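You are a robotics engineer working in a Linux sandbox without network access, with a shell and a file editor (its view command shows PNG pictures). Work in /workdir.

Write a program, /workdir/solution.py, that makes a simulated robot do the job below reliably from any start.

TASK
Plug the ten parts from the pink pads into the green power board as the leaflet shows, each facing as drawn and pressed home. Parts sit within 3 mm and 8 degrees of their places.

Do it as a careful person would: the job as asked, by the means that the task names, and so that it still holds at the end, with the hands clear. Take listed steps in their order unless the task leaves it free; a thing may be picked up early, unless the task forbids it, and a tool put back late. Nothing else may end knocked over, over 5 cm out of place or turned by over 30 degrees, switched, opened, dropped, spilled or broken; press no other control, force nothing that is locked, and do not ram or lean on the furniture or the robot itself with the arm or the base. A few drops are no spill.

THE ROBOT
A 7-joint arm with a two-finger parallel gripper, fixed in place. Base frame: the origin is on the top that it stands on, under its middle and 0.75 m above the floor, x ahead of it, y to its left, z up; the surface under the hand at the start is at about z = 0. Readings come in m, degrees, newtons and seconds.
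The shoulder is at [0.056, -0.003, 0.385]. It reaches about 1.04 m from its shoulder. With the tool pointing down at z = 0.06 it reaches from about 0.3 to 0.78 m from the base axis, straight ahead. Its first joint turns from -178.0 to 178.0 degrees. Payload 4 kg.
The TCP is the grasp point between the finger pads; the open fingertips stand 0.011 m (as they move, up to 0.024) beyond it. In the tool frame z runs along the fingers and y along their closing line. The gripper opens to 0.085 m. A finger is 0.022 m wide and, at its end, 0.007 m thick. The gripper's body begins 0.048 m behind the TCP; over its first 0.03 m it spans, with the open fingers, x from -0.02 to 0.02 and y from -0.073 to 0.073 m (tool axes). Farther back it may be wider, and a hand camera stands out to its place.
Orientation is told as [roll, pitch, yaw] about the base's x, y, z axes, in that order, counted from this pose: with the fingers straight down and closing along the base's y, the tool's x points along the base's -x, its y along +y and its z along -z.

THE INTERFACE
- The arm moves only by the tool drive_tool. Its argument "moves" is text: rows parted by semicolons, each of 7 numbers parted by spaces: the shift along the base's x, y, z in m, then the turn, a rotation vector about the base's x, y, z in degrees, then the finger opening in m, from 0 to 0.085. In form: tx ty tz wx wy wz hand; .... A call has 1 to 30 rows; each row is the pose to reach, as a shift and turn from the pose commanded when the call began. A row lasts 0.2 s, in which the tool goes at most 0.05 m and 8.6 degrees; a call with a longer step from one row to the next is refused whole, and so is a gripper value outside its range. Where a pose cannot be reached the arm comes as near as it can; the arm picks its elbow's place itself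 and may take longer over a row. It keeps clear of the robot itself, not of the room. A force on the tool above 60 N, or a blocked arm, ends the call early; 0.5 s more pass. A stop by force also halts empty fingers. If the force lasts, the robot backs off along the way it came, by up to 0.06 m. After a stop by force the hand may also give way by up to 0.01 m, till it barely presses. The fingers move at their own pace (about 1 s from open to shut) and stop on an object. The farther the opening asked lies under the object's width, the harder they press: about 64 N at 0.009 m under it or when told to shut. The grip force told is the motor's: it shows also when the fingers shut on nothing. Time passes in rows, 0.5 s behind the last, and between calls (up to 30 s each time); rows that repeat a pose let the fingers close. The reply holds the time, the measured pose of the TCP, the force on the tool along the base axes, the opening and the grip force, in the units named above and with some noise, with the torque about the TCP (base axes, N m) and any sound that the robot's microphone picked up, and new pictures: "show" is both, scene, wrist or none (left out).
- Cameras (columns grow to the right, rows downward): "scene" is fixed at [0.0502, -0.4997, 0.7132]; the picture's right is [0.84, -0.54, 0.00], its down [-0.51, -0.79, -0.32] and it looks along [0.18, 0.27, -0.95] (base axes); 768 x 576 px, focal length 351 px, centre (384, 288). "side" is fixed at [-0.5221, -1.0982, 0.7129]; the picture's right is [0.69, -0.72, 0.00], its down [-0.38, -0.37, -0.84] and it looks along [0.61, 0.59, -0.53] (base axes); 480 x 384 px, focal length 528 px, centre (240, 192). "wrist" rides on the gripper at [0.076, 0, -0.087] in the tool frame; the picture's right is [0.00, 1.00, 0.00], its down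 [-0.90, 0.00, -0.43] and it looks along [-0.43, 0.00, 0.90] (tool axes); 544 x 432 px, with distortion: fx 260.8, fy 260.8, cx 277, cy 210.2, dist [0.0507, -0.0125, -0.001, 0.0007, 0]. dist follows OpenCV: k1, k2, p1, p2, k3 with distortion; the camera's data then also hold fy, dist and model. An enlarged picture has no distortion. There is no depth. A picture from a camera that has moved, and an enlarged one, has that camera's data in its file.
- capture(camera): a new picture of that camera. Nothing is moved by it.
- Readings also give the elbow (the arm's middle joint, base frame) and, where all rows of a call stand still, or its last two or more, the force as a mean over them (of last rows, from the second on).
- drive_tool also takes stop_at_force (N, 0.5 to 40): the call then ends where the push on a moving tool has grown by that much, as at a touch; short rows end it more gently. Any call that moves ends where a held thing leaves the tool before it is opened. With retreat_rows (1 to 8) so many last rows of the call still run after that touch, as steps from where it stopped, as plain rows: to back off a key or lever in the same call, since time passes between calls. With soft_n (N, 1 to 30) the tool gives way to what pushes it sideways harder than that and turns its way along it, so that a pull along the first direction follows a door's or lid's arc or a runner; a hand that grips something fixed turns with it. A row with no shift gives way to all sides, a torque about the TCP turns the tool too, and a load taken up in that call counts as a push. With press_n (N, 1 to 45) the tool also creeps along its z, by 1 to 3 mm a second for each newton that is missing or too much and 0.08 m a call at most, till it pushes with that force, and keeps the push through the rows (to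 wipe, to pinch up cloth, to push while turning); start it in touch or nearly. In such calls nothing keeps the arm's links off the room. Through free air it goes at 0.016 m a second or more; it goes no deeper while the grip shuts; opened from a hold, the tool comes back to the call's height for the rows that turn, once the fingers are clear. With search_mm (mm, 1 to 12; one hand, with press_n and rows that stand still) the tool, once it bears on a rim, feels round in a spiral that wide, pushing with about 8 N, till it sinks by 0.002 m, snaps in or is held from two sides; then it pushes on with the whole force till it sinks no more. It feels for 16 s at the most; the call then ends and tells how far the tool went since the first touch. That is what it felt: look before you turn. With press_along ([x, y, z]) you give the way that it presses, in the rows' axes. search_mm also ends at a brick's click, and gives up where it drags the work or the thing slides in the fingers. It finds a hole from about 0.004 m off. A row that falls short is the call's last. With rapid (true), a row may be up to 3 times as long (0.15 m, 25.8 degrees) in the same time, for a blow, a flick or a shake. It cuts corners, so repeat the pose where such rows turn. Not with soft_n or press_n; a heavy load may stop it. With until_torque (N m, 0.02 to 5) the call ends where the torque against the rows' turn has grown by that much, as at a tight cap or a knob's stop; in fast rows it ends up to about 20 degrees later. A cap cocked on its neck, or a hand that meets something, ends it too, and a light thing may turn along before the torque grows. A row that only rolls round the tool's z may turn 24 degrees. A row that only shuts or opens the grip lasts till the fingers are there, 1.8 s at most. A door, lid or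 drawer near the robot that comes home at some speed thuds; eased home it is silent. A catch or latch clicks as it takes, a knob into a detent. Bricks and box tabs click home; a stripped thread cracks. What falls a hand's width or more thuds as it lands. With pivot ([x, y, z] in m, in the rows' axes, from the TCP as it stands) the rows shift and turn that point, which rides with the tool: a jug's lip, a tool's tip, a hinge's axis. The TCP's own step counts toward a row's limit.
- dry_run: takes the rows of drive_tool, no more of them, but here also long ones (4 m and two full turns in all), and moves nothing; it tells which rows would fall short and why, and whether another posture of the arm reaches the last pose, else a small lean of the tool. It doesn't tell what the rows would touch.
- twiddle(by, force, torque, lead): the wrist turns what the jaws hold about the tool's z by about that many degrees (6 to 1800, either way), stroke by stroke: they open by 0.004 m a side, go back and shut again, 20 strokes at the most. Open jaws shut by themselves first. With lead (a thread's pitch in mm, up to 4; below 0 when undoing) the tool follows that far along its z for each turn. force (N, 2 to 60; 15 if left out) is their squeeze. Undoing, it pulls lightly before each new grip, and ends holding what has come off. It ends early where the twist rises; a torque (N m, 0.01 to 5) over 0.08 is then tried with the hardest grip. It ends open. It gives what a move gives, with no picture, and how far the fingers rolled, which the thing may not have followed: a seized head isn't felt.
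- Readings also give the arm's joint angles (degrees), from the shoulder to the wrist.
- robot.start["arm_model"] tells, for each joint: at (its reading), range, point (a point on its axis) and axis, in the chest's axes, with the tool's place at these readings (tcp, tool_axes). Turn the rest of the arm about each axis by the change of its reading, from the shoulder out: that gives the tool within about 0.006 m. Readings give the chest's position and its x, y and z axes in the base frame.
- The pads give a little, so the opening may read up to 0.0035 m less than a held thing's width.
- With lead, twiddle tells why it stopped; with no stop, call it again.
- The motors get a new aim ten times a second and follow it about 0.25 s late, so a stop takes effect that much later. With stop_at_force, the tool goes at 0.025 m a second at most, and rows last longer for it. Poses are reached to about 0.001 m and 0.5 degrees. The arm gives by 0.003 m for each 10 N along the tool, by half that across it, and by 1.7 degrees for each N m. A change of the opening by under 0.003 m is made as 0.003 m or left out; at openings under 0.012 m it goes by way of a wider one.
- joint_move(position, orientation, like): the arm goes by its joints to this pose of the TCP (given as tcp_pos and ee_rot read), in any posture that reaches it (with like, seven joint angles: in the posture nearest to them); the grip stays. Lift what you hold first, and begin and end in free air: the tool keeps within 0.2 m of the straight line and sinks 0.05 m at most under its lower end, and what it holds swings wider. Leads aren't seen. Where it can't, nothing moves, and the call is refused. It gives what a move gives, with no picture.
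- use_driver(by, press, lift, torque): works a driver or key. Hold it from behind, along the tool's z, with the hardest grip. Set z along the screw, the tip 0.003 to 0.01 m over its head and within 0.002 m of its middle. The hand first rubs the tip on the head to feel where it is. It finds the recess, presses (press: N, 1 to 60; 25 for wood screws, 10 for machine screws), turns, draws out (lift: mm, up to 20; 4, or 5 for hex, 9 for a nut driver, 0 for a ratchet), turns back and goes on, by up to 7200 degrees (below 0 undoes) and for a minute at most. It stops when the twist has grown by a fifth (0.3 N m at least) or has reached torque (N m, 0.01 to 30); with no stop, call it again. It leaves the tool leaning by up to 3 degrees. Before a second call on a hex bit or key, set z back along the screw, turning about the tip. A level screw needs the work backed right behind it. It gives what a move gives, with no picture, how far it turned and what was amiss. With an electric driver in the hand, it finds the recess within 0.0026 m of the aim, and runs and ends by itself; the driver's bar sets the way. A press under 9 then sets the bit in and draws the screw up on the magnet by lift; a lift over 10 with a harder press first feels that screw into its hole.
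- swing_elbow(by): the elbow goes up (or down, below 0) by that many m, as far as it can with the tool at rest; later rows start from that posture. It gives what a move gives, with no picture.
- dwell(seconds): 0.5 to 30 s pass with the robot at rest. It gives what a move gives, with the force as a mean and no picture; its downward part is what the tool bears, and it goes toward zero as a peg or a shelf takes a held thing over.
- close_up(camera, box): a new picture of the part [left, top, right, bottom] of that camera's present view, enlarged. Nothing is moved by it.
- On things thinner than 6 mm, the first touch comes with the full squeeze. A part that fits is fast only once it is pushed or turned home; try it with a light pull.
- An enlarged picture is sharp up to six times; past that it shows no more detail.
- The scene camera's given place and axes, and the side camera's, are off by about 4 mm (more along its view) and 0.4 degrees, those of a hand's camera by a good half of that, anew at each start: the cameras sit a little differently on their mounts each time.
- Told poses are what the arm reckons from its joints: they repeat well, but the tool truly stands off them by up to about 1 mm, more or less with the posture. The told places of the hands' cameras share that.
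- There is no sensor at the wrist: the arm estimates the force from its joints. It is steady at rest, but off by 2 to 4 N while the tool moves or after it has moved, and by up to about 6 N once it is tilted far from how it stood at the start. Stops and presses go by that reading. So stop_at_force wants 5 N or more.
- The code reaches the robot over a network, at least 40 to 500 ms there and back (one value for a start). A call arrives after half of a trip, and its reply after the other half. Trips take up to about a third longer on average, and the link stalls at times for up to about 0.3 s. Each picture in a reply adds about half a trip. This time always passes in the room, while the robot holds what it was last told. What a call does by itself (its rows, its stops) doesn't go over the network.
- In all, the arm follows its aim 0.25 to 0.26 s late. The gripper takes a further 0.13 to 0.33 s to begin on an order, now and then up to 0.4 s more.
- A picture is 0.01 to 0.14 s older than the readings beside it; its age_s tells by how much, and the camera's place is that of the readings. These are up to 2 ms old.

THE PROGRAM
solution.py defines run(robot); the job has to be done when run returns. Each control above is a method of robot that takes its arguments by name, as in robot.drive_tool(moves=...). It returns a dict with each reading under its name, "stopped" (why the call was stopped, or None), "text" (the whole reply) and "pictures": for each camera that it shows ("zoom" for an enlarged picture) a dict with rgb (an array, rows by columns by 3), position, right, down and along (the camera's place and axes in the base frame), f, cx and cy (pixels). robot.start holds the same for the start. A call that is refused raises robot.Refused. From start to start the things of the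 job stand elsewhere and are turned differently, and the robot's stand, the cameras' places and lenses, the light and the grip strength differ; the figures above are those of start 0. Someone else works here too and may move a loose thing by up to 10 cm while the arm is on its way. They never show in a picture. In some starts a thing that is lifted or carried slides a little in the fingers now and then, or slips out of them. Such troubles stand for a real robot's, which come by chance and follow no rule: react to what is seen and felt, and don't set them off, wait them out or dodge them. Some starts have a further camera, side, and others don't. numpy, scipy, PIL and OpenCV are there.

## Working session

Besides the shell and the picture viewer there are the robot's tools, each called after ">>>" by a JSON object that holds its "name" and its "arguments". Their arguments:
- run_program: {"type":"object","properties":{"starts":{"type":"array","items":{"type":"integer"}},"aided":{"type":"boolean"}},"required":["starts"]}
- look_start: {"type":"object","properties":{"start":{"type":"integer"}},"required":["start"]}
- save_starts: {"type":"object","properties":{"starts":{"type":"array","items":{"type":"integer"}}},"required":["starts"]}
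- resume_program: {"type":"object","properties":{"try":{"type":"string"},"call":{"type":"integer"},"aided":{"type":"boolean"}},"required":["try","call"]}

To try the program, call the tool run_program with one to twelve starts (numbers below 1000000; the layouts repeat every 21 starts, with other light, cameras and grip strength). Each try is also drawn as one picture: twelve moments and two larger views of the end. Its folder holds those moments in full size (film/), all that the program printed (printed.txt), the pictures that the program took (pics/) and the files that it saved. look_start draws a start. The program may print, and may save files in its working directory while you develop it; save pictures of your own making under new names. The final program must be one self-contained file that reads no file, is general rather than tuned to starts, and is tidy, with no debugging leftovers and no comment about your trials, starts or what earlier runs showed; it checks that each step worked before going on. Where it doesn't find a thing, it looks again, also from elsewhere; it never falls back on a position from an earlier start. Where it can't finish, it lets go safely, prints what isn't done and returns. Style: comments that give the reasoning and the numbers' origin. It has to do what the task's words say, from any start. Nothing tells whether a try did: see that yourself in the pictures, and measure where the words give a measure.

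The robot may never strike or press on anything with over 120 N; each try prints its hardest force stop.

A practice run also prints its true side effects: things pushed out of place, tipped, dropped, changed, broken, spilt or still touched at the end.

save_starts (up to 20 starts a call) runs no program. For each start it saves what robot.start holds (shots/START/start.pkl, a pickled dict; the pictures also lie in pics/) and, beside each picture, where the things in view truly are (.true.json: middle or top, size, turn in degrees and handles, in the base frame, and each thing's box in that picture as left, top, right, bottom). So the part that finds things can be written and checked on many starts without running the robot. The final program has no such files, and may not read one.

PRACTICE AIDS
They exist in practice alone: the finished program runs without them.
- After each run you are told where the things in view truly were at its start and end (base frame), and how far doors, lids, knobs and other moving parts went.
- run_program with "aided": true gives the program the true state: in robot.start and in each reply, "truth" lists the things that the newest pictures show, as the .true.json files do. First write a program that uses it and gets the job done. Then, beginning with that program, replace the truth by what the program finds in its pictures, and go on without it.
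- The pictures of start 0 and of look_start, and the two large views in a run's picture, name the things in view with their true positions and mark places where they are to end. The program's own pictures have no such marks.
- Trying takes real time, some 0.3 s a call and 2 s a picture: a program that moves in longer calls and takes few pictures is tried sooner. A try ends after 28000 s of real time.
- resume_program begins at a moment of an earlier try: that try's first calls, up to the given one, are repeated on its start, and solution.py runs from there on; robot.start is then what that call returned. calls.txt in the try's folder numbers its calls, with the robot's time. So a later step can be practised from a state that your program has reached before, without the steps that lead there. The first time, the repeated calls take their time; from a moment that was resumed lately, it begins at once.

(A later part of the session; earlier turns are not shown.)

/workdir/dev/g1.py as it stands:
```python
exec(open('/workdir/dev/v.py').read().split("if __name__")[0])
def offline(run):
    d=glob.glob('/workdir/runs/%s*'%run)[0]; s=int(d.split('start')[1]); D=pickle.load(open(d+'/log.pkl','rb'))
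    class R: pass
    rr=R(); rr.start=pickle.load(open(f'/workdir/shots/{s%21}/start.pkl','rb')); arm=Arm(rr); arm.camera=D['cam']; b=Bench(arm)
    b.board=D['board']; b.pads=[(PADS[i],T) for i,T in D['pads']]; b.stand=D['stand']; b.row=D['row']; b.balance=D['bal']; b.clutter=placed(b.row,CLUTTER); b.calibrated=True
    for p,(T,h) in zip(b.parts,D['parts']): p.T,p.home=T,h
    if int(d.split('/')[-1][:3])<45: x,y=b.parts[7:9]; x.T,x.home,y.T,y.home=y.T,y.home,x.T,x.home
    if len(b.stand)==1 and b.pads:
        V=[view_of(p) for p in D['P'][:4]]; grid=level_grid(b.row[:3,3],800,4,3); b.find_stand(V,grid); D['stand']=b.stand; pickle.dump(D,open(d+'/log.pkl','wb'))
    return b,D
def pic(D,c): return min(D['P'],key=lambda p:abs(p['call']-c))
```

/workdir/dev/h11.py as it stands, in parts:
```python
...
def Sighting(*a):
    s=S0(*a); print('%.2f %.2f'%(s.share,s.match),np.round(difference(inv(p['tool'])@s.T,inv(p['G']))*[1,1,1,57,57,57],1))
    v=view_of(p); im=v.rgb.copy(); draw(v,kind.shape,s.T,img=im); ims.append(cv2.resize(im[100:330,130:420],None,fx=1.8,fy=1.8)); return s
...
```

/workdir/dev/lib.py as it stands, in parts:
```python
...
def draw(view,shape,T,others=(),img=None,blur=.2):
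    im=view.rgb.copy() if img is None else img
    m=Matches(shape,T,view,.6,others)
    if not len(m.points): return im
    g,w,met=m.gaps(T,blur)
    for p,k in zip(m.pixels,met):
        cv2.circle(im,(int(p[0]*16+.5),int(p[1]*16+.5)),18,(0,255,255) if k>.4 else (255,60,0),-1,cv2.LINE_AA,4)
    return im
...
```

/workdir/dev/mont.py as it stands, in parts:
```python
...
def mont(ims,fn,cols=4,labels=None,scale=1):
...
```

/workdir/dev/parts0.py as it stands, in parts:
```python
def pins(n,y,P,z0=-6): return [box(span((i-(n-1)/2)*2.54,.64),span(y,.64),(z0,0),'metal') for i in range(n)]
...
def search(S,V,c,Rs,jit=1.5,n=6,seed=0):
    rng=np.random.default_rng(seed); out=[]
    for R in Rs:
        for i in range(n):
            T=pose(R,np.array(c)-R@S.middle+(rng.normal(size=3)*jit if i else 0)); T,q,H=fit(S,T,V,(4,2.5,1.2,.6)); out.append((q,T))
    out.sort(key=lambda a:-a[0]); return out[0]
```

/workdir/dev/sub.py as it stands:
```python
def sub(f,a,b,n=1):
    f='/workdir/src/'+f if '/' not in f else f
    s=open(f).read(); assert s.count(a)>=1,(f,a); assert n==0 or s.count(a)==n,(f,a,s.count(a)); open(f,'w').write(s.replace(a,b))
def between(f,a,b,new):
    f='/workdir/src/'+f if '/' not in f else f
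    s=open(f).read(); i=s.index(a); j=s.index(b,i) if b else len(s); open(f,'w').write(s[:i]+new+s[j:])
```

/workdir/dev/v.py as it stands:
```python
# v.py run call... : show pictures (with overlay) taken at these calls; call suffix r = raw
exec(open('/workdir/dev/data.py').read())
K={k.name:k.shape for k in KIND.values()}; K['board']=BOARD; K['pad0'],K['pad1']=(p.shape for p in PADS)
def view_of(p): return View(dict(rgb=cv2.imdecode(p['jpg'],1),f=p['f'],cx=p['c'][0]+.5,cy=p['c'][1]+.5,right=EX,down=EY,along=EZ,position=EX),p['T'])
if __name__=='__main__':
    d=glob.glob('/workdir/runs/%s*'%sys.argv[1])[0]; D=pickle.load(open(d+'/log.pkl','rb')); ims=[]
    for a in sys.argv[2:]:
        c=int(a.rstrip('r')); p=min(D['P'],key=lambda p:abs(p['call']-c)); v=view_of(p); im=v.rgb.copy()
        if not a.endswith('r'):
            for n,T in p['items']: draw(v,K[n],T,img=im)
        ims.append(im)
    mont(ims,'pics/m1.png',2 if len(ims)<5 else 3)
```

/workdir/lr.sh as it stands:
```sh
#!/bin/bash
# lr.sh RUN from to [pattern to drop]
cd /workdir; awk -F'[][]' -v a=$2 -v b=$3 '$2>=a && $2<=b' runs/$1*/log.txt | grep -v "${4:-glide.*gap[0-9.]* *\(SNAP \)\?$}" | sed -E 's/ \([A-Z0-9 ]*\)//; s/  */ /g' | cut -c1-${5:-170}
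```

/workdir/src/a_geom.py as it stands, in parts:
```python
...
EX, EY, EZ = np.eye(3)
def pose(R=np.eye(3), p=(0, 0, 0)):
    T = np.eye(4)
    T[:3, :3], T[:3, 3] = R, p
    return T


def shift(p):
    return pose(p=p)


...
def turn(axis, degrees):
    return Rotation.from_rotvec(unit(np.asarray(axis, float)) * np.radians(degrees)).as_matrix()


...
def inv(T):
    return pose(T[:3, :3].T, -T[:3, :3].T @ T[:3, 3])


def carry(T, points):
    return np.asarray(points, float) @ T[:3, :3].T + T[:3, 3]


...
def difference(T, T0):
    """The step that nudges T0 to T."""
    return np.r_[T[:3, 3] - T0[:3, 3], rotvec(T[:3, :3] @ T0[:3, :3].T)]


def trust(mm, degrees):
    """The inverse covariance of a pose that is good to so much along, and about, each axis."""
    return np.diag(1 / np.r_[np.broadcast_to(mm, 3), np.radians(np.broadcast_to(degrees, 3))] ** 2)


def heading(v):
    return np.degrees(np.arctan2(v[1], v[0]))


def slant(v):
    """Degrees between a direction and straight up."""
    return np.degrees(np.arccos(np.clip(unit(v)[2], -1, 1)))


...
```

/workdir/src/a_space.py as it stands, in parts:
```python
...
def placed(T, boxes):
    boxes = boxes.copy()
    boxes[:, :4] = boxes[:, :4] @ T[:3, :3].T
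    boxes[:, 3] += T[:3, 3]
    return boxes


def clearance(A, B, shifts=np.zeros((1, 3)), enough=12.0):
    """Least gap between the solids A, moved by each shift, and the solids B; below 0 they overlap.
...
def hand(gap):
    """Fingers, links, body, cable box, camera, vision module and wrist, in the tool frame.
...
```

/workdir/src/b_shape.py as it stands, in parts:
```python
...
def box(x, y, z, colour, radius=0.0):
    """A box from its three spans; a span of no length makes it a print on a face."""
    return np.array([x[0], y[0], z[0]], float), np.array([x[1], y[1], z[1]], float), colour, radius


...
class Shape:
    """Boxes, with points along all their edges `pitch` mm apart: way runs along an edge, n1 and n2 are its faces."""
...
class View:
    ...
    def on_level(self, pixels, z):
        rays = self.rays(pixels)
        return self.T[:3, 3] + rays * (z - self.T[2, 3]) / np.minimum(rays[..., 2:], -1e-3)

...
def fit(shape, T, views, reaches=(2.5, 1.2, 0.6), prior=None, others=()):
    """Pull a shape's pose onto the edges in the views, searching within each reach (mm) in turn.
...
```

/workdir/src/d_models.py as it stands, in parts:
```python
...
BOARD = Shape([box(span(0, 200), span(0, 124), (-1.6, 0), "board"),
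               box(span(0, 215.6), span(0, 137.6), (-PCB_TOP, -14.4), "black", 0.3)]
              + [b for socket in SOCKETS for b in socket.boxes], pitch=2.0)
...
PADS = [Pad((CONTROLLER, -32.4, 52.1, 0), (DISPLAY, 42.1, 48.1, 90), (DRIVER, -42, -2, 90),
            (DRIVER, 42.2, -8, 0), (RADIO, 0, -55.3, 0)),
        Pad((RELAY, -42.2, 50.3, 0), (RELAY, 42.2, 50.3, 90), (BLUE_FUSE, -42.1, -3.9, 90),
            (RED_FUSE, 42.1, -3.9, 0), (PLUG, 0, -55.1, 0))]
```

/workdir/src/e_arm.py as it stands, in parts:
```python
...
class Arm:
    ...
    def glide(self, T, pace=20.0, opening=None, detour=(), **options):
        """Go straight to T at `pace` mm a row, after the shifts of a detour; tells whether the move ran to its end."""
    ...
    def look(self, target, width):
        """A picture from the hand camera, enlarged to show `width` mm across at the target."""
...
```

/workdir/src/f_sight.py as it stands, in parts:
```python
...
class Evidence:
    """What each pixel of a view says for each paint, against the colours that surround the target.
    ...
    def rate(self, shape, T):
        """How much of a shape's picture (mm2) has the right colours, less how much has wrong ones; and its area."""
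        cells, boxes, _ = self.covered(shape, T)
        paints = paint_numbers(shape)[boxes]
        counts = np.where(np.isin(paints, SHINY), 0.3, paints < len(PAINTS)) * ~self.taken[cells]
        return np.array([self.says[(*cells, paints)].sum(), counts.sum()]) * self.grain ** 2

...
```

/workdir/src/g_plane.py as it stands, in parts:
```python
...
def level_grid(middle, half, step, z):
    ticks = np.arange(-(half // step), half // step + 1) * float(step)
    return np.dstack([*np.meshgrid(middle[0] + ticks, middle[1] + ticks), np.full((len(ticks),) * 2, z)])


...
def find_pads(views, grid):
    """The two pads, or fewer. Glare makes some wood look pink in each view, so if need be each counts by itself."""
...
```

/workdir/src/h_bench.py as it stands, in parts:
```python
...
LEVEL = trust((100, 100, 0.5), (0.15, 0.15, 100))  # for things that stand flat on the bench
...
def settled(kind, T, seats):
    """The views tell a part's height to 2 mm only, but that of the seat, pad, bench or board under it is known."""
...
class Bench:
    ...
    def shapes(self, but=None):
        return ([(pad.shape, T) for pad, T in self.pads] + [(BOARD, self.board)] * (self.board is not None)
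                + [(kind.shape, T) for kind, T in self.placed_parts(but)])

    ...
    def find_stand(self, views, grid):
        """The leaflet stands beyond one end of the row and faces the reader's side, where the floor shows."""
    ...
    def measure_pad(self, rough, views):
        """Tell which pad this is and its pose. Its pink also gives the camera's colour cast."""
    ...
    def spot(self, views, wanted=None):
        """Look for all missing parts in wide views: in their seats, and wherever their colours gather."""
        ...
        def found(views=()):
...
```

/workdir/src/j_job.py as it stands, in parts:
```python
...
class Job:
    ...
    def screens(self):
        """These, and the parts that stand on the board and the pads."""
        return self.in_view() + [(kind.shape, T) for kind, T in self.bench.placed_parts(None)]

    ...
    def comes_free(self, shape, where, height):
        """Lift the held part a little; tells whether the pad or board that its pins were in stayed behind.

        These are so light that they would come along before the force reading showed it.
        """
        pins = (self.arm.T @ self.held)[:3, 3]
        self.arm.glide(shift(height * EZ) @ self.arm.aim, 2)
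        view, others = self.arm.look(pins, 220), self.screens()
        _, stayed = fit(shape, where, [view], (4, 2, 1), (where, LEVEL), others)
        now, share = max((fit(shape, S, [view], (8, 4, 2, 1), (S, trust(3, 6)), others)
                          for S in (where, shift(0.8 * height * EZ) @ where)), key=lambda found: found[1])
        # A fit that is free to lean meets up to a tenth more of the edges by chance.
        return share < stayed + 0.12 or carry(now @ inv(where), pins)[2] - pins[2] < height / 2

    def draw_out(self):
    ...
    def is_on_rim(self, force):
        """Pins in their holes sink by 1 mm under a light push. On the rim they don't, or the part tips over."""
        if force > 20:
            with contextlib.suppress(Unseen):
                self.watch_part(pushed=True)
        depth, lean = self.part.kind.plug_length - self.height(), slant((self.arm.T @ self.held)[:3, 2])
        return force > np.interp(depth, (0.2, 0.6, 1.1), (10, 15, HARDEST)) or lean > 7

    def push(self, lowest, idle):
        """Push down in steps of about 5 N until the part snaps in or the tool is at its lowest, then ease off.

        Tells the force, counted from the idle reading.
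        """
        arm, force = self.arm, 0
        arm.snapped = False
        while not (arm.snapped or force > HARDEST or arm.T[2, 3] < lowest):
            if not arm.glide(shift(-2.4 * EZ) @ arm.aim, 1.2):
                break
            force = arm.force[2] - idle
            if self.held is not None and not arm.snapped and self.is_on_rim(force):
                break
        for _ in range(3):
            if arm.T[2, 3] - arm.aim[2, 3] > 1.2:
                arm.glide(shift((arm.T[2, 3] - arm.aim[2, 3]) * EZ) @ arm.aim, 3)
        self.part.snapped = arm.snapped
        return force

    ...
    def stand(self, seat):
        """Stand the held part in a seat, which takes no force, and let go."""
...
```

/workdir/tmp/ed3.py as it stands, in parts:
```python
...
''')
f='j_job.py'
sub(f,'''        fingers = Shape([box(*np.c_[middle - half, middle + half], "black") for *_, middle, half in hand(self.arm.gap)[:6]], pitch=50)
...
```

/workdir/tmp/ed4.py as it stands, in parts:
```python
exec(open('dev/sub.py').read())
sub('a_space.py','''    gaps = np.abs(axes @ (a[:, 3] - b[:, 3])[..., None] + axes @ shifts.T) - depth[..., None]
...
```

```bash
cd /workdir && cat > dev/c2.py <<'E'
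exec(open('/workdir/dev/g1.py').read())
import re
for d in sorted(glob.glob('runs/05[1-7]_*'))[int(sys.argv[1])::2]:
    run=d[5:]
    try: b,D=offline(run); L=open(d+'/log.txt').read()
    except Exception as e: continue
    P=D['P']; stuck={int(x) for x in re.findall(r'\[(\d+)\] STUCK',L)}
    grips=[int(x) for x in re.findall(r'\[(\d+)\]\s+grip 0.0 -> [\d.]+ [1-9]\d+N',L)]
    pushes=[int(x) for x in re.findall(r'\[(\d+)\]\s+PUSH.* no \d+\n',L)]
    for c in sorted(grips+pushes):
        i=[k for k,p in enumerate(P) if p['call']==c+3+(c in grips) and P[k-1]['call']==c+1]
        if not i: continue
        i=i[0]; p,h=P[i],P[i-1]
        if not h['items'] or (c in pushes and p['call'] not in stuck): continue
        name,Th=h['items'][0]; held=inv(h['tool'])@Th; pins=Th[:3,3]; v=view_of(p)
        if c in pushes: shape,where=BOARD,[T for q in P[:i] for n,T in q['items'] if n=='board'][-1]
        else:
            pad,where=min(b.pads,key=lambda q:np.linalg.norm(q[1][:3,3]-pins)); shape=pad.shape
            if np.linalg.norm(where[:3,3]-pins)>90: continue
        fingers=[box(*np.c_[m-hf,m+hf],"black") for *_,m,hf in hand(p['gap'])[:6]]
        homes=[(n,T) for q in P[:i] if q['tag']=='home' for n,T in q['items']]
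        others=[(Shape(fingers,pitch=50),p['tool']),(K[name],p['tool']@held)]+[(K[n],T) for n,T in homes]
        if shape is not BOARD:
            for k,s in pad.seats:
                seen=[T for q in P[i:] if q['tag']=='insp' for n,T in q['items'] if n==k.name and np.linalg.norm((T-where@s)[:3,3])<4]
                if seen and np.linalg.norm((where@s)[:3,3]-pins)>8: others.append((k.shape,seen[0]))
        height=p['tool'][2,3]-h['tool'][2,3]
        S0,stayed=fit(shape,where,[v],(4,2,1),(where,LEVEL),others)
        now,share=max((fit(shape,S,[v],(8,4,2,1),(S,trust(3,6)),others) for S in (where,shift(.8*height*EZ)@where)),key=lambda f:f[1])
        d0=carry(S0@inv(where),pins)-pins; d1=carry(now@inv(where),pins)-pins
        print(run[:3],run[-3:],c,'B' if shape is BOARD else 'p',name[:8].ljust(8),'STUCK' if p['call'] in stuck else '     ','h%.1f'%height,'stay %.2f off %.1f'%(stayed,np.linalg.norm(d0[:2])),'| free %.2f dz %.1f off %.1f tilt %.1f'%(share,d1[2],np.linalg.norm(d1[:2]),slant(now[:3,2])),flush=True)
E
(timeout 560 python dev/c2.py 0 > tmp/c2a.txt &  timeout 560 python dev/c2.py 1 > tmp/c2b.txt; wait); cat tmp/c2a.txt tmp/c2b.txt | wc -l;  cat tmp/c2a.txt tmp/c2b.txt | sort | python -c "
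import sys,re
for l in sys.stdin:
    dz=float(re.search(r'dz (-?[\d.]+)',l)[1])
    if 'STUCK' in l or dz>4: print(l,end='')
"
```

```text
450
051 275 479 B red fuse STUCK h13.5 stay 0.32 off 0.6 | free 0.47 dz 13.2 off 1.1 tilt 5.7
051 278 631 B blue fus STUCK h12.7 stay 0.24 off 0.8 | free 0.51 dz 12.1 off 1.8 tilt 4.0
052 294 544 p blue fus       h45.5 stay 0.00 off 0.0 | free 0.15 dz 39.2 off 4.0 tilt 5.4
052 294 655 p terminal       h44.7 stay 0.14 off 1.0 | free 0.21 dz 37.1 off 4.3 tilt 4.0
052 295 792 p blue fus       h45.5 stay 0.69 off 1.2 | free 0.36 dz 7.7 off 4.6 tilt 11.0
052 296 389 p relay          h44.8 stay 0.00 off 0.0 | free 0.18 dz 38.5 off 5.5 tilt 3.3
052 296 546 p blue fus       h44.9 stay 0.00 off 0.0 | free 0.43 dz 33.8 off 0.5 tilt 2.3
052 297 1133 p red fuse       h45.3 stay 0.72 off 1.4 | free 0.67 dz 7.8 off 2.9 tilt 12.2
052 297 1333 p blue fus       h45.3 stay 0.34 off 3.0 | free 0.27 dz 4.2 off 3.6 tilt 7.7
052 297 1451 p terminal       h45.7 stay 0.00 off 2.3 | free 0.18 dz 36.9 off 3.5 tilt 2.6
052 297 766 p red fuse       h45.5 stay 0.73 off 1.4 | free 0.31 dz 5.6 off 3.0 tilt 13.8
052 298 603 p blue fus       h44.7 stay 0.00 off 3.7 | free 0.22 dz 38.0 off 4.3 tilt 3.1
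052 299 155 B display  STUCK h11.7 stay 0.37 off 1.1 | free 0.64 dz 11.4 off 0.9 tilt 3.9
052 299 255 p driver         h15.1 stay 0.51 off 1.5 | free 0.49 dz 8.4 off 5.4 tilt 10.0
052 299 599 p blue fus       h44.9 stay 0.00 off 0.0 | free 0.24 dz 33.6 off 2.4 tilt 2.5
052 300 498 p blue fus       h44.7 stay 0.00 off 0.0 | free 0.14 dz 37.8 off 4.6 tilt 3.6
052 301 512 p blue fus       h44.8 stay 0.00 off 0.0 | free 0.45 dz 35.2 off 0.2 tilt 0.8
052 301 619 p terminal       h45.2 stay 0.23 off 1.2 | free 0.25 dz 39.0 off 5.2 tilt 4.6
052 302 601 p relay          h45.1 stay 0.00 off 0.0 | free 0.26 dz 35.6 off 3.0 tilt 8.1
052 302 696 B relay    STUCK h12.7 stay 0.18 off 1.1 | free 0.63 dz 12.0 off 1.1 tilt 6.1
052 302 959 p terminal       h45.2 stay 0.00 off 0.0 | free 0.37 dz 35.7 off 14.6 tilt 11.3
052 303 414 p relay          h45.2 stay 0.38 off 0.4 | free 0.11 dz 4.4 off 16.7 tilt 5.1
054 304 912 p blue fus       h45.1 stay 0.19 off 6.8 | free 0.16 dz 33.6 off 4.6 tilt 3.6
054 305 817 p blue fus       h45.2 stay 0.00 off 0.0 | free 0.23 dz 36.6 off 1.6 tilt 1.6
054 306 1063 p terminal       h45.3 stay 0.00 off 0.0 | free 0.21 dz 39.4 off 6.5 tilt 2.8
054 307 1058 p terminal       h45.5 stay 0.00 off 0.9 | free 0.17 dz 39.5 off 1.3 tilt 2.2
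054 307 82 p controll       h45.3 stay 0.55 off 0.4 | free 0.35 dz 30.0 off 2.2 tilt 5.5
054 307 939 p blue fus       h45.2 stay 0.00 off 0.0 | free 0.07 dz 34.0 off 1.3 tilt 4.3
056 312 300 p relay          h14.7 stay 0.74 off 1.3 | free 0.43 dz 4.2 off 2.0 tilt 6.5
056 312 387 p relay          h45.0 stay 0.00 off 0.0 | free 0.24 dz 38.1 off 7.8 tilt 1.1
056 313 551 p blue fus       h45.0 stay 0.00 off 0.0 | free 0.43 dz 34.7 off 0.7 tilt 2.3
056 313 676 p terminal       h45.1 stay 0.00 off 0.5 | free 0.24 dz 38.1 off 5.8 tilt 2.5
056 314 627 p terminal       h44.9 stay 0.28 off 0.3 | free 0.19 dz 30.0 off 4.9 tilt 12.6
056 315 52 p controll       h15.4 stay 0.31 off 0.2 | free 0.46 dz 5.6 off 2.4 tilt 12.0
056 315 588 p blue fus       h45.3 stay 0.00 off 0.0 | free 0.35 dz 36.1 off 0.4 tilt 1.1
056 315 704 p terminal       h44.9 stay 0.00 off 0.0 | free 0.26 dz 31.8 off 14.1 tilt 3.0
056 316 513 p blue fus       h44.6 stay 0.71 off 1.2 | free 0.22 dz 33.1 off 4.6 tilt 1.5
056 317 518 p blue fus       h45.1 stay 0.00 off 0.0 | free 0.10 dz 35.4 off 1.0 tilt 4.2
056 318 528 p blue fus       h45.0 stay 0.00 off 0.0 | free 0.30 dz 38.5 off 0.3 tilt 7.2
056 318 612 p terminal       h45.6 stay 0.00 off 0.0 | free 0.10 dz 35.8 off 2.9 tilt 6.7
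056 319 1004 p blue fus       h45.2 stay 0.00 off 0.0 | free 0.32 dz 36.2 off 0.4 tilt 0.2
056 321 572 p blue fus       h45.4 stay 0.00 off 0.0 | free 0.38 dz 34.5 off 4.5 tilt 2.3
056 322 393 p relay          h45.6 stay 0.00 off 0.0 | free 0.29 dz 35.7 off 6.9 tilt 8.1
056 322 609 p terminal       h45.1 stay 0.32 off 0.7 | free 0.26 dz 38.5 off 5.1 tilt 3.7
056 323 525 p blue fus       h45.2 stay 0.00 off 0.0 | free 0.17 dz 39.6 off 11.5 tilt 5.7
056 323 53 p controll       h14.8 stay 0.27 off 0.5 | free 0.32 dz 8.2 off 3.5 tilt 7.8
056 323 639 p terminal       h45.1 stay 0.14 off 1.0 | free 0.19 dz 35.0 off 5.2 tilt 3.6
057 324 492 B red fuse STUCK h11.8 stay 0.24 off 3.7 | free 0.47 dz 12.1 off 1.0 tilt 3.4
057 325 522 p blue fus       h45.1 stay 0.00 off 0.0 | free 0.14 dz 33.2 off 3.9 tilt 3.5
057 325 699 p blue fus       h45.0 stay 0.00 off 0.1 | free 0.20 dz 33.4 off 3.2 tilt 3.0
057 325 810 p terminal       h45.4 stay 0.00 off 0.0 | free 0.23 dz 36.3 off 3.8 tilt 2.6
057 326 538 p blue fus       h44.9 stay 0.00 off 0.0 | free 0.08 dz 34.5 off 2.0 tilt 0.8
057 327 468 p blue fus       h45.0 stay 0.00 off 0.0 | free 0.09 dz 33.6 off 11.0 tilt 5.0
057 328 570 p blue fus       h45.4 stay 0.00 off 0.0 | free 0.36 dz 41.2 off 3.7 tilt 1.1
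057 328 697 p terminal       h45.2 stay 0.14 off 0.2 | free 0.16 dz 39.3 off 15.3 tilt 7.6
057 329 559 p blue fus       h45.0 stay 0.00 off 0.0 | free 0.43 dz 35.6 off 0.4 tilt 1.3
057 329 713 p terminal       h45.2 stay 0.76 off 0.2 | free 0.70 dz 32.1 off 4.3 tilt 4.1
057 330 562 p relay          h45.0 stay 0.79 off 1.7 | free 0.26 dz 38.6 off 12.1 tilt 4.4
057 330 667 p blue fus       h45.1 stay 0.00 off 0.0 | free 0.52 dz 5.1 off 3.1 tilt 2.1
057 330 87 p controll       h45.6 stay 0.59 off 1.5 | free 0.74 dz 34.0 off 9.0 tilt 2.6
057 331 660 p terminal       h44.7 stay 0.16 off 0.6 | free 0.23 dz 39.4 off 0.7 tilt 2.9
057 332 324 p relay          h45.1 stay 0.00 off 0.0 | free 0.20 dz 35.3 off 1.2 tilt 11.6
057 332 74 p controll       h45.1 stay 0.70 off 2.1 | free 0.72 dz 6.0 off 5.4 tilt 2.7
057 341 48 p controll       h15.0 stay 0.25 off 1.9 | free 0.49 dz 4.5 off 3.2 tilt 18.9
057 341 510 B red fuse STUCK h16.7 stay 0.40 off 2.0 | free 0.60 dz 13.4 off 2.8 tilt 6.6
057 341 650 p blue fus       h44.8 stay 0.00 off 0.0 | free 0.39 dz 34.1 off 1.8 tilt 1.9
```

```bash
cd /workdir && python - <<'E'
exec(open('dev/sub.py').read())
sub('j_job.py','''        self.arm.glide(shift(height * EZ) @ self.arm.aim, 2)
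        view, others = self.arm.look(pins, 220), self.screens()
''','''        self.arm.glide(shift(height * EZ) @ self.arm.aim, 2)
        view, others = self.arm.look(pins, 220), self.screens()
        lift = (self.arm.T @ self.held)[2, 3] - pins[2]
''')
sub('j_job.py','''(where, shift(0.8 * height * EZ) @ where)), key=lambda found: found[1])
        # A fit that is free to lean meets up to a tenth more of the edges by chance.
        return share < stayed + 0.12 or carry(now @ inv(where), pins)[2] - pins[2] < height / 2
''','''(where, shift(0.9 * lift * EZ) @ where)), key=lambda found: found[1])
        # A fit that is free to lean meets up to a tenth more of the edges by chance, but not at the full height.
        rise = carry(now @ inv(where), pins)[2] - pins[2]
        return rise < 0.5 * lift or share < stayed + (0.02 if rise > 0.75 * lift else 0.12)
''')
sub('j_job.py','''        arm, force = self.arm, 0
        arm.snapped = False
''','''        arm, force, resisted = self.arm, 0, False
        arm.snapped = False
''')
sub('j_job.py','''            if self.held is not None and not arm.snapped and self.is_on_rim(force):
                break
''','''            if self.held is not None and not arm.snapped:
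                if self.is_on_rim(force):
                    break
                # A snap may go unheard, but it shows: the part bore a push well above home, and now it is there.
                resisted |= force > 10 and self.height() > 1.5
                arm.snapped = resisted and force > 20 and self.height() < 0.5
''')
E
./lr.sh 057_start331 735 905
```

```text
[744] spot missing []
[749] inspect terminal plug True 0.59/0.83 [48.2,-287.1,18.4]
[750] pad 0.66 [-1.2,0.4,0.4]
[750] PLAN terminal plug at [48.2,-287.1,16.5] tilt90 TWO>90 13s w13.0 bite11.0 ax1 lean 15/15 camdn tip [4.8,0.0,2.6]
[751] grip 19.0 -> 18.7 0N F [0.4,1.6,-2.5]
[755] !! pick Mishap the terminal plug is not where it was
[757] recovered
[772] board [31.9,-463.7,22.0] -7.3
[782] spot missing ['terminal plug']
[787] inspect terminal plug False 0.78/0.80 [48.1,-288.1,17.1]
[792] spot missing ['terminal plug']
[797] spot missing ['terminal plug']
[802] spot missing ['terminal plug']
[808] spot missing ['terminal plug']
[813] spot missing ['terminal plug']
[818] spot missing ['terminal plug']
[824] spot missing ['terminal plug']
[829] spot missing ['terminal plug']
[834] spot missing ['terminal plug']
[839] spot missing ['terminal plug']
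[844] inspect terminal plug False 0.38/0.82 [48.0,-288.2,16.6]
[854] inspect terminal plug False -0.03/0.76 [102.2,-513.4,10.2]
[860] inspect terminal plug False -0.76/0.19 [333.5,-724.3,16.8]
[866] inspect terminal plug False -0.82/0.19 [319.9,-684.0,3.9]
[872] inspect terminal plug False -0.75/0.20 [336.2,-727.1,5.3]
[872] recovered
[887] board [31.3,-463.2,22.0] -7.2
[897] spot missing []
[902] inspect terminal plug True 0.59/0.83 [48.1,-288.0,18.2]
[903] pad 0.69 [0.9,0.0,0.2]
[903] PLAN terminal plug at [48.1,-288.0,16.5] tilt90 TWO>90 12s w13.0 bite11.0 ax1 lean 15/15 camdn tip [4.8,0.0,2.6]
[904] grip 19.0 -> 18.7 0N F [1.4,-0.5,-2.8]
```

```bash
cd /workdir && python dev/v.py 057_start331 742 745 750 755 757 787
```

```text
(no output)
```

View /workdir/pics/m1.png

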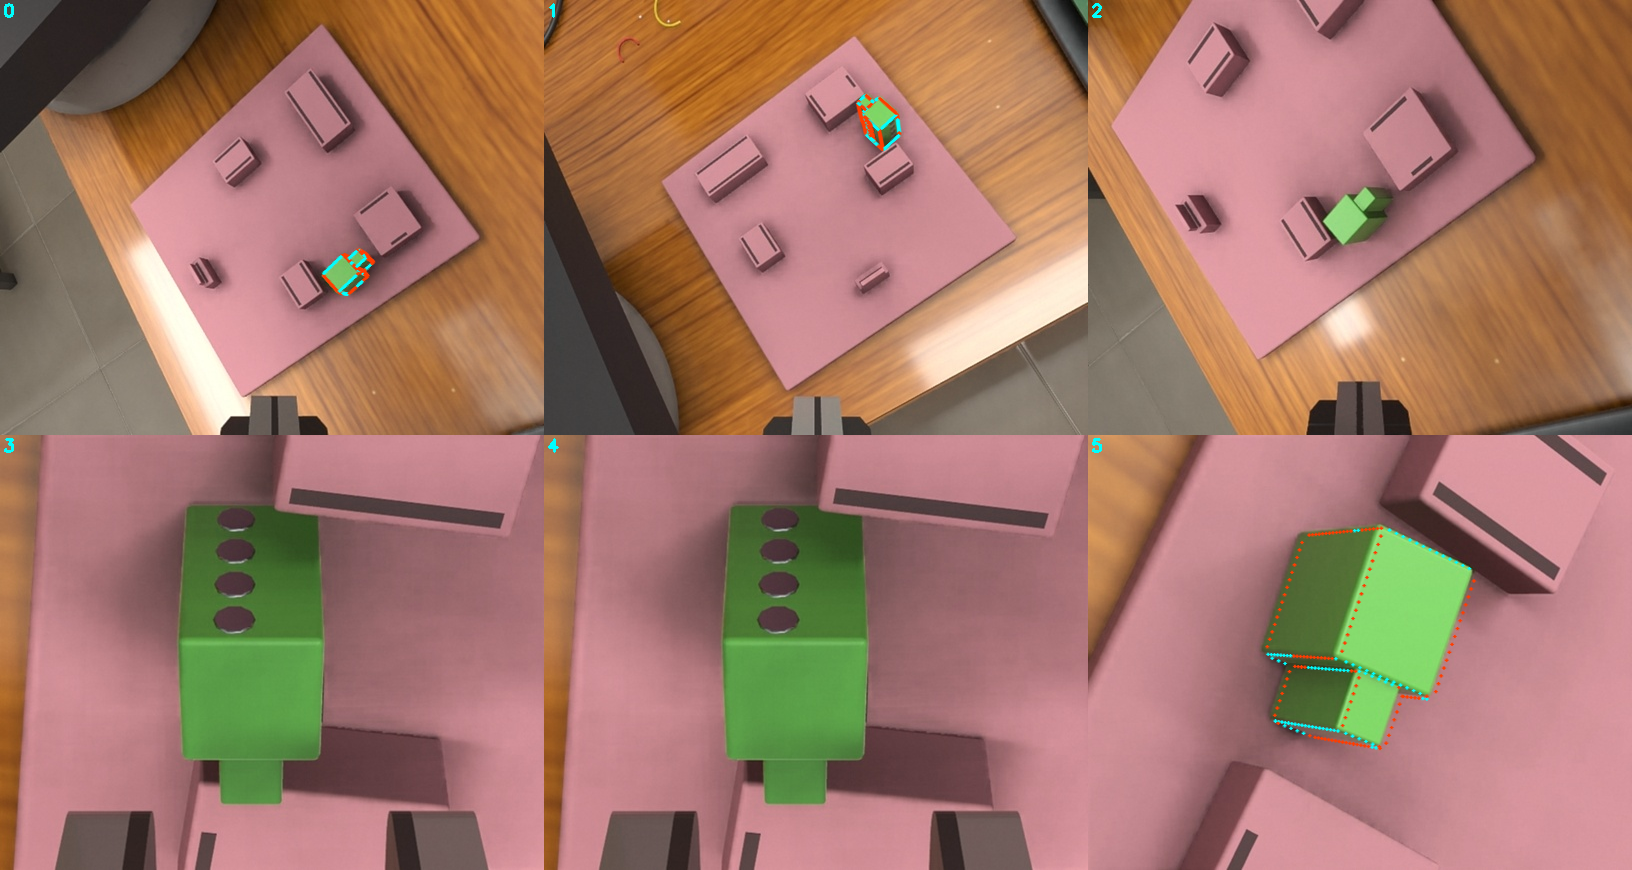

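```bash
cd /workdir && cat > dev/c3.py <<'E'
exec(open('/workdir/dev/g1.py').read())
b,D=offline('057_start331')
print([(p['call'],p['tag']) for p in D['P'] if 735<p['call']<790])
print([(PADS.index(p),np.round(T[:3,3],1),round(heading(T[:3,0]),1)) for p,T in b.pads])
b.parts[-1].home=False; b.parts[-1].T=None
pads=list(b.pads)
ps=[p for p in D['P'] if 772<p['call']<=782]
for pair in (ps[:2],ps[2:4]):
    V=[view_of(p) for p in pair]; mid=V[0].on_level(V[0].size/2,10)
    pad,T0=min(pads,key=lambda q:np.linalg.norm(q[1][:3,3]-mid)); b.pads=[]
    evidence=[Evidence(v,b.balance,T0[:3,3],0,b.shapes()) for v in V]
    for pd,yaw in itertools.product(PADS,(0,90,180,270)):
        T=T0@pose(turn(EZ,yaw)); T,share=fit(pd.shape,T,V,(10,6,3,1.5),(T,LEVEL))
        ratings=[sum(e.rate(k.shape,T@s) for e in evidence) for k,s in pd.seats]
        print(PADS.index(pd),yaw,'%.2f %.2f'%(share,0.15*sum(max(r/(a+20),0) for r,a in ratings)),np.round(T[:3,3]-T0[:3,3],1))
b.pads=pads
T=pic(D,787)['items'][0][1]; part=b.parts[-1]
body,things=placed(T,part.kind.solids),b.things(part)
print(clearance(body,things)[0],clearance(body[:-1],things)[0])
T=pic(D,749)['items'][0][1]; print(np.round(T,2)); T=settled(part.kind,T,[]); p=pic(D,755); v=view_of(p)
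S,sh=fit(part.kind.shape,T,[v],(1.5,1,.6),(T,trust((.5,.5,.2),1)),b.shapes(part)); print(sh,np.round(difference(S,T),2))
ims=[]
for X in (T,S):
    im=v.rgb.copy(); draw(v,part.kind.shape,X,img=im); ims.append(im)
S,sh=fit(part.kind.shape,T,[v],(3,1.5,1,.6),(T,trust((1,1,.2),1)),b.shapes(part)); print(sh,np.round(difference(S,T),2))
im=v.rgb.copy(); draw(v,part.kind.shape,S,img=im); ims.append(im)
mont(ims,'pics/m1.png',3)
E
python dev/c3.py
```

```text
[(738, ''), (741, 'insp'), (744, 'insp'), (746, 'insp'), (749, 'insp'), (750, ''), (755, ''), (760, ''), (762, ''), (765, ''), (767, ''), (770, ''), (772, ''), (774, ''), (776, ''), (779, 'insp'), (782, 'insp'), (784, 'insp'), (787, 'insp'), (789, '')]
[(1, array([  45.2, -644.8,    0. ]), np.float64(-90.1)), (0, array([  22.4, -237.2,    0. ]), np.float64(-86.2))]
0 0 0.48 0.00 [-0.1 -1.4 -1.1]
0 90 0.25 0.00 [0.2 0.2 2.8]
0 180 0.42 0.00 [-0.1 -1.4 -1.1]
0 270 0.30 0.00 [ -2.1  -4.5 -14.2]
1 0 0.75 0.00 [-0.2 -1.4 -1.1]
1 90 0.30 0.00 [ -1.8  -3.6 -10.8]
1 180 0.48 0.00 [-0.1 -1.4 -1.1]
1 270 0.35 0.00 [ -2.1  -4.5 -14.5]
0 0 0.72 0.00 [ 0.4 -0.3 -1. ]
0 90 0.37 0.00 [  1.3   2.6 -14.3]
0 180 0.43 0.00 [ 0.4 -0.5 -1. ]
0 270 0.39 0.00 [  1.3   2.8 -15.7]
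1 0 0.51 0.00 [ 0.4 -0.5 -1. ]
1 90 0.41 0.00 [  1.3   2.6 -14.2]
1 180 0.50 0.00 [ 0.4 -0.4 -1. ]
1 270 0.41 0.00 [  1.3   2.6 -14.2]
0.5373266458581547 0.5373266458581547
[[  -0.      0.21   -0.98   48.22]
 [   0.     -0.98   -0.21 -287.13]
 [  -1.     -0.      0.     18.44]
 [   0.      0.      0.      1.  ]]
0.2564221120760979 [ 0.36  0.84  0.1   0.   -0.01 -0.01]
0.8172723514118535 [ 0.95 -1.8   0.09  0.   -0.01  0.  ]
```

View /workdir/pics/m1.png

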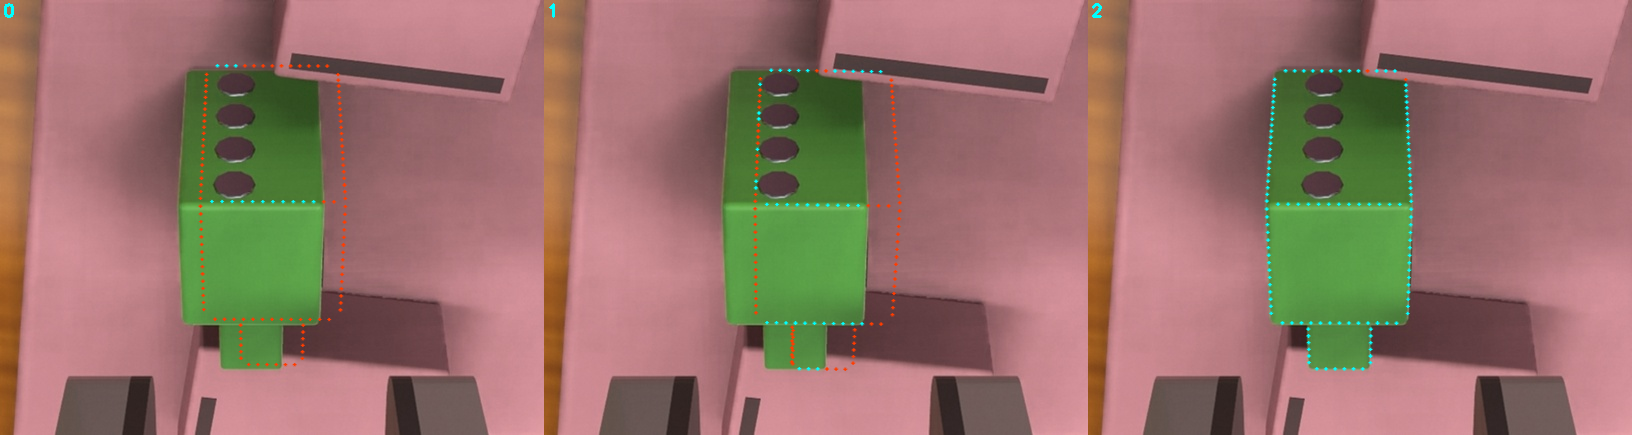

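```bash
cd /workdir && cat src/g_plane.py && cat > dev/c4.py <<'E'
exec(open('/workdir/dev/g1.py').read())
b,D=offline('057_start331')
b.parts[-1].home=False; b.parts[-1].T=None; part=b.parts[-1]
pads=list(b.pads)
V=[view_of(pic(D,c)) for c in (760,762,765,767)]
grid=level_grid(b.row[:3,3],800,4,3)
rough=find_pads(V,grid)
print([(np.round(T[:3,3],1),round(heading(T[:3,0]),1)) for T in rough])
st=b.stand.copy(); b.find_stand(V,grid); print(np.round(st[:,3],0),np.round(b.stand[:,3],0))
views=[[view_of(pic(D,c)) for c in cs] for cs in ((774,776),(779,782))]
b.pads=[]
b.pads=[b.measure_pad(*f) for f in zip(rough,views)]
print([(PADS.index(p),np.round(T[:3,3],1),round(heading(T[:3,0]),1)) for p,T in b.pads])
T=pic(D,787)['items'][0][1]
body,things=placed(T,part.kind.solids),b.things(part)
print(clearance(body,things)[0],clearance(body[:-1],things)[0])
b.spot(sum(views,[])); print(part.T)
mont([v.rgb for v in V],'pics/m1.png',2)
E
python dev/c4.py
```

```text
# ----------------------------------------------------------------------------
# Finding the big things roughly, by their hue in pictures laid flat onto the bench
# ----------------------------------------------------------------------------

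def level_grid(middle, half, step, z):
    ticks = np.arange(-(half // step), half // step + 1) * float(step)
    return np.dstack([*np.meshgrid(middle[0] + ticks, middle[1] + ticks), np.full((len(ticks),) * 2, z)])


def hues(views, grid):
    """Maps from 0 to 1 of what is pink in any view, and of what is unlike wood and pads in all that show it.

    Glare and the hand whiten or hide the wood, but in another place in each view.
    """
    pink, grey = np.zeros(grid.shape[:2], np.float32), np.full(grid.shape[:2], np.nan, np.float32)
    for view in views:
        pixels = view.project(grid)
        r, g, b = np.moveaxis(np.log(sample(cv2.GaussianBlur(view.rgb, (0, 0), 0.8), pixels) + np.float32(12)), -1, 0)
        # log(r / g) and log(b / g) are about 0.32 and 0.09 on the pads, 0.39 and -0.57 on the wood.
        pink = np.maximum(pink, np.clip(np.min([r - g - 0.12, 0.7 - r + g, b - g + 0.2], axis=0) / 0.1, 0, 1))
        grey = np.fmin(grey, np.where(view.inside(pixels), np.clip((0.29 - r + g) / 0.14, 0, 1), np.nan))
    return pink, grey


def peaks(heat, apart, count):
    """Rows and columns of the highest points of a map, some cells apart."""
    heat, found = heat.copy(), []
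    for _ in range(count):
        row, column = np.unravel_index(heat.argmax(), heat.shape)
        found.append((row, column))
        cv2.circle(heat, (int(column), int(row)), int(apart), -1.0, -1)
    return found


def beyond(points, size):
    """How far points lie outside a rectangle about the origin (below 0: inside)."""
    return (np.abs(points[..., :2]) - np.divide(size, 2)).max(-1)


def rectangles(hue, grid, size, count):
    """Likely poses of a rectangle that has the hue while its rim of 16 mm has not, with scores up to 1.

    Up to half of it may lie where the map is blank.
    """
    step = grid[0, 1, 0] - grid[0, 0, 0]
    offsets = level_grid((0, 0), np.hypot(*size) / 2 + 24, step, 0)
    maps = np.float32(np.dstack([np.nan_to_num(hue - 0.5), np.isfinite(hue)]))

    def mean(part):
        total, seen = cv2.split(cv2.filter2D(maps, -1, np.float32(part / part.sum()), borderType=cv2.BORDER_CONSTANT))
        return total / np.maximum(seen, 0.5)

    best, way = np.full(hue.shape, -np.inf), np.zeros(hue.shape)
    for yaw in np.arange(0, 180, np.degrees(2 * step / max(size))):
        out = beyond(offsets @ turn(EZ, yaw), size)
        score = (mean(out < 0) + mean(np.abs(out + 12) < 12)) / 2 - mean(np.abs(out - 8) < 8)
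        best, way = np.maximum(score, best), np.where(score > best, yaw, way)
    return [(pose(turn(EZ, way[cell]), grid[cell] * [1, 1, 0]), best[cell])
            for cell in peaks(best, 0.8 * min(size) / step, count)]


def find_pads(views, grid):
    """The two pads, or fewer. Glare makes some wood look pink in each view, so if need be each counts by itself."""
    found = []
    for some in [views] + [[view] for view in reversed(views)]:
        for T, score in rectangles(hues(some, grid)[0], grid, (153, 153), 2):
            # A pad scores about 0.7, other things up to 0.35; the board lies between the pads.
            if score > 0.5 and all(np.linalg.norm(T - other) > 200 for other in found):
                found.append(T)
        if len(found) > 1:
            break
    return found[:2]
[(array([  44., -645.,    0.]), np.float64(0.0)), (array([  44., -233.,    0.]), np.float64(0.0))]
[[  33. -971.    2.]
 [  33. -971.  132.]
 [  17. -971.  132.]] [[  35. -973.    2.]
 [  35. -973.  132.]
 [  18. -973.  132.]]
[(1, array([  45. , -646.2,    0. ]), np.float64(-90.2)), (1, array([  46.3, -236.1,    0. ]), np.float64(-86.4))]
-5.394652898518517 -5.394652898518517
None
```

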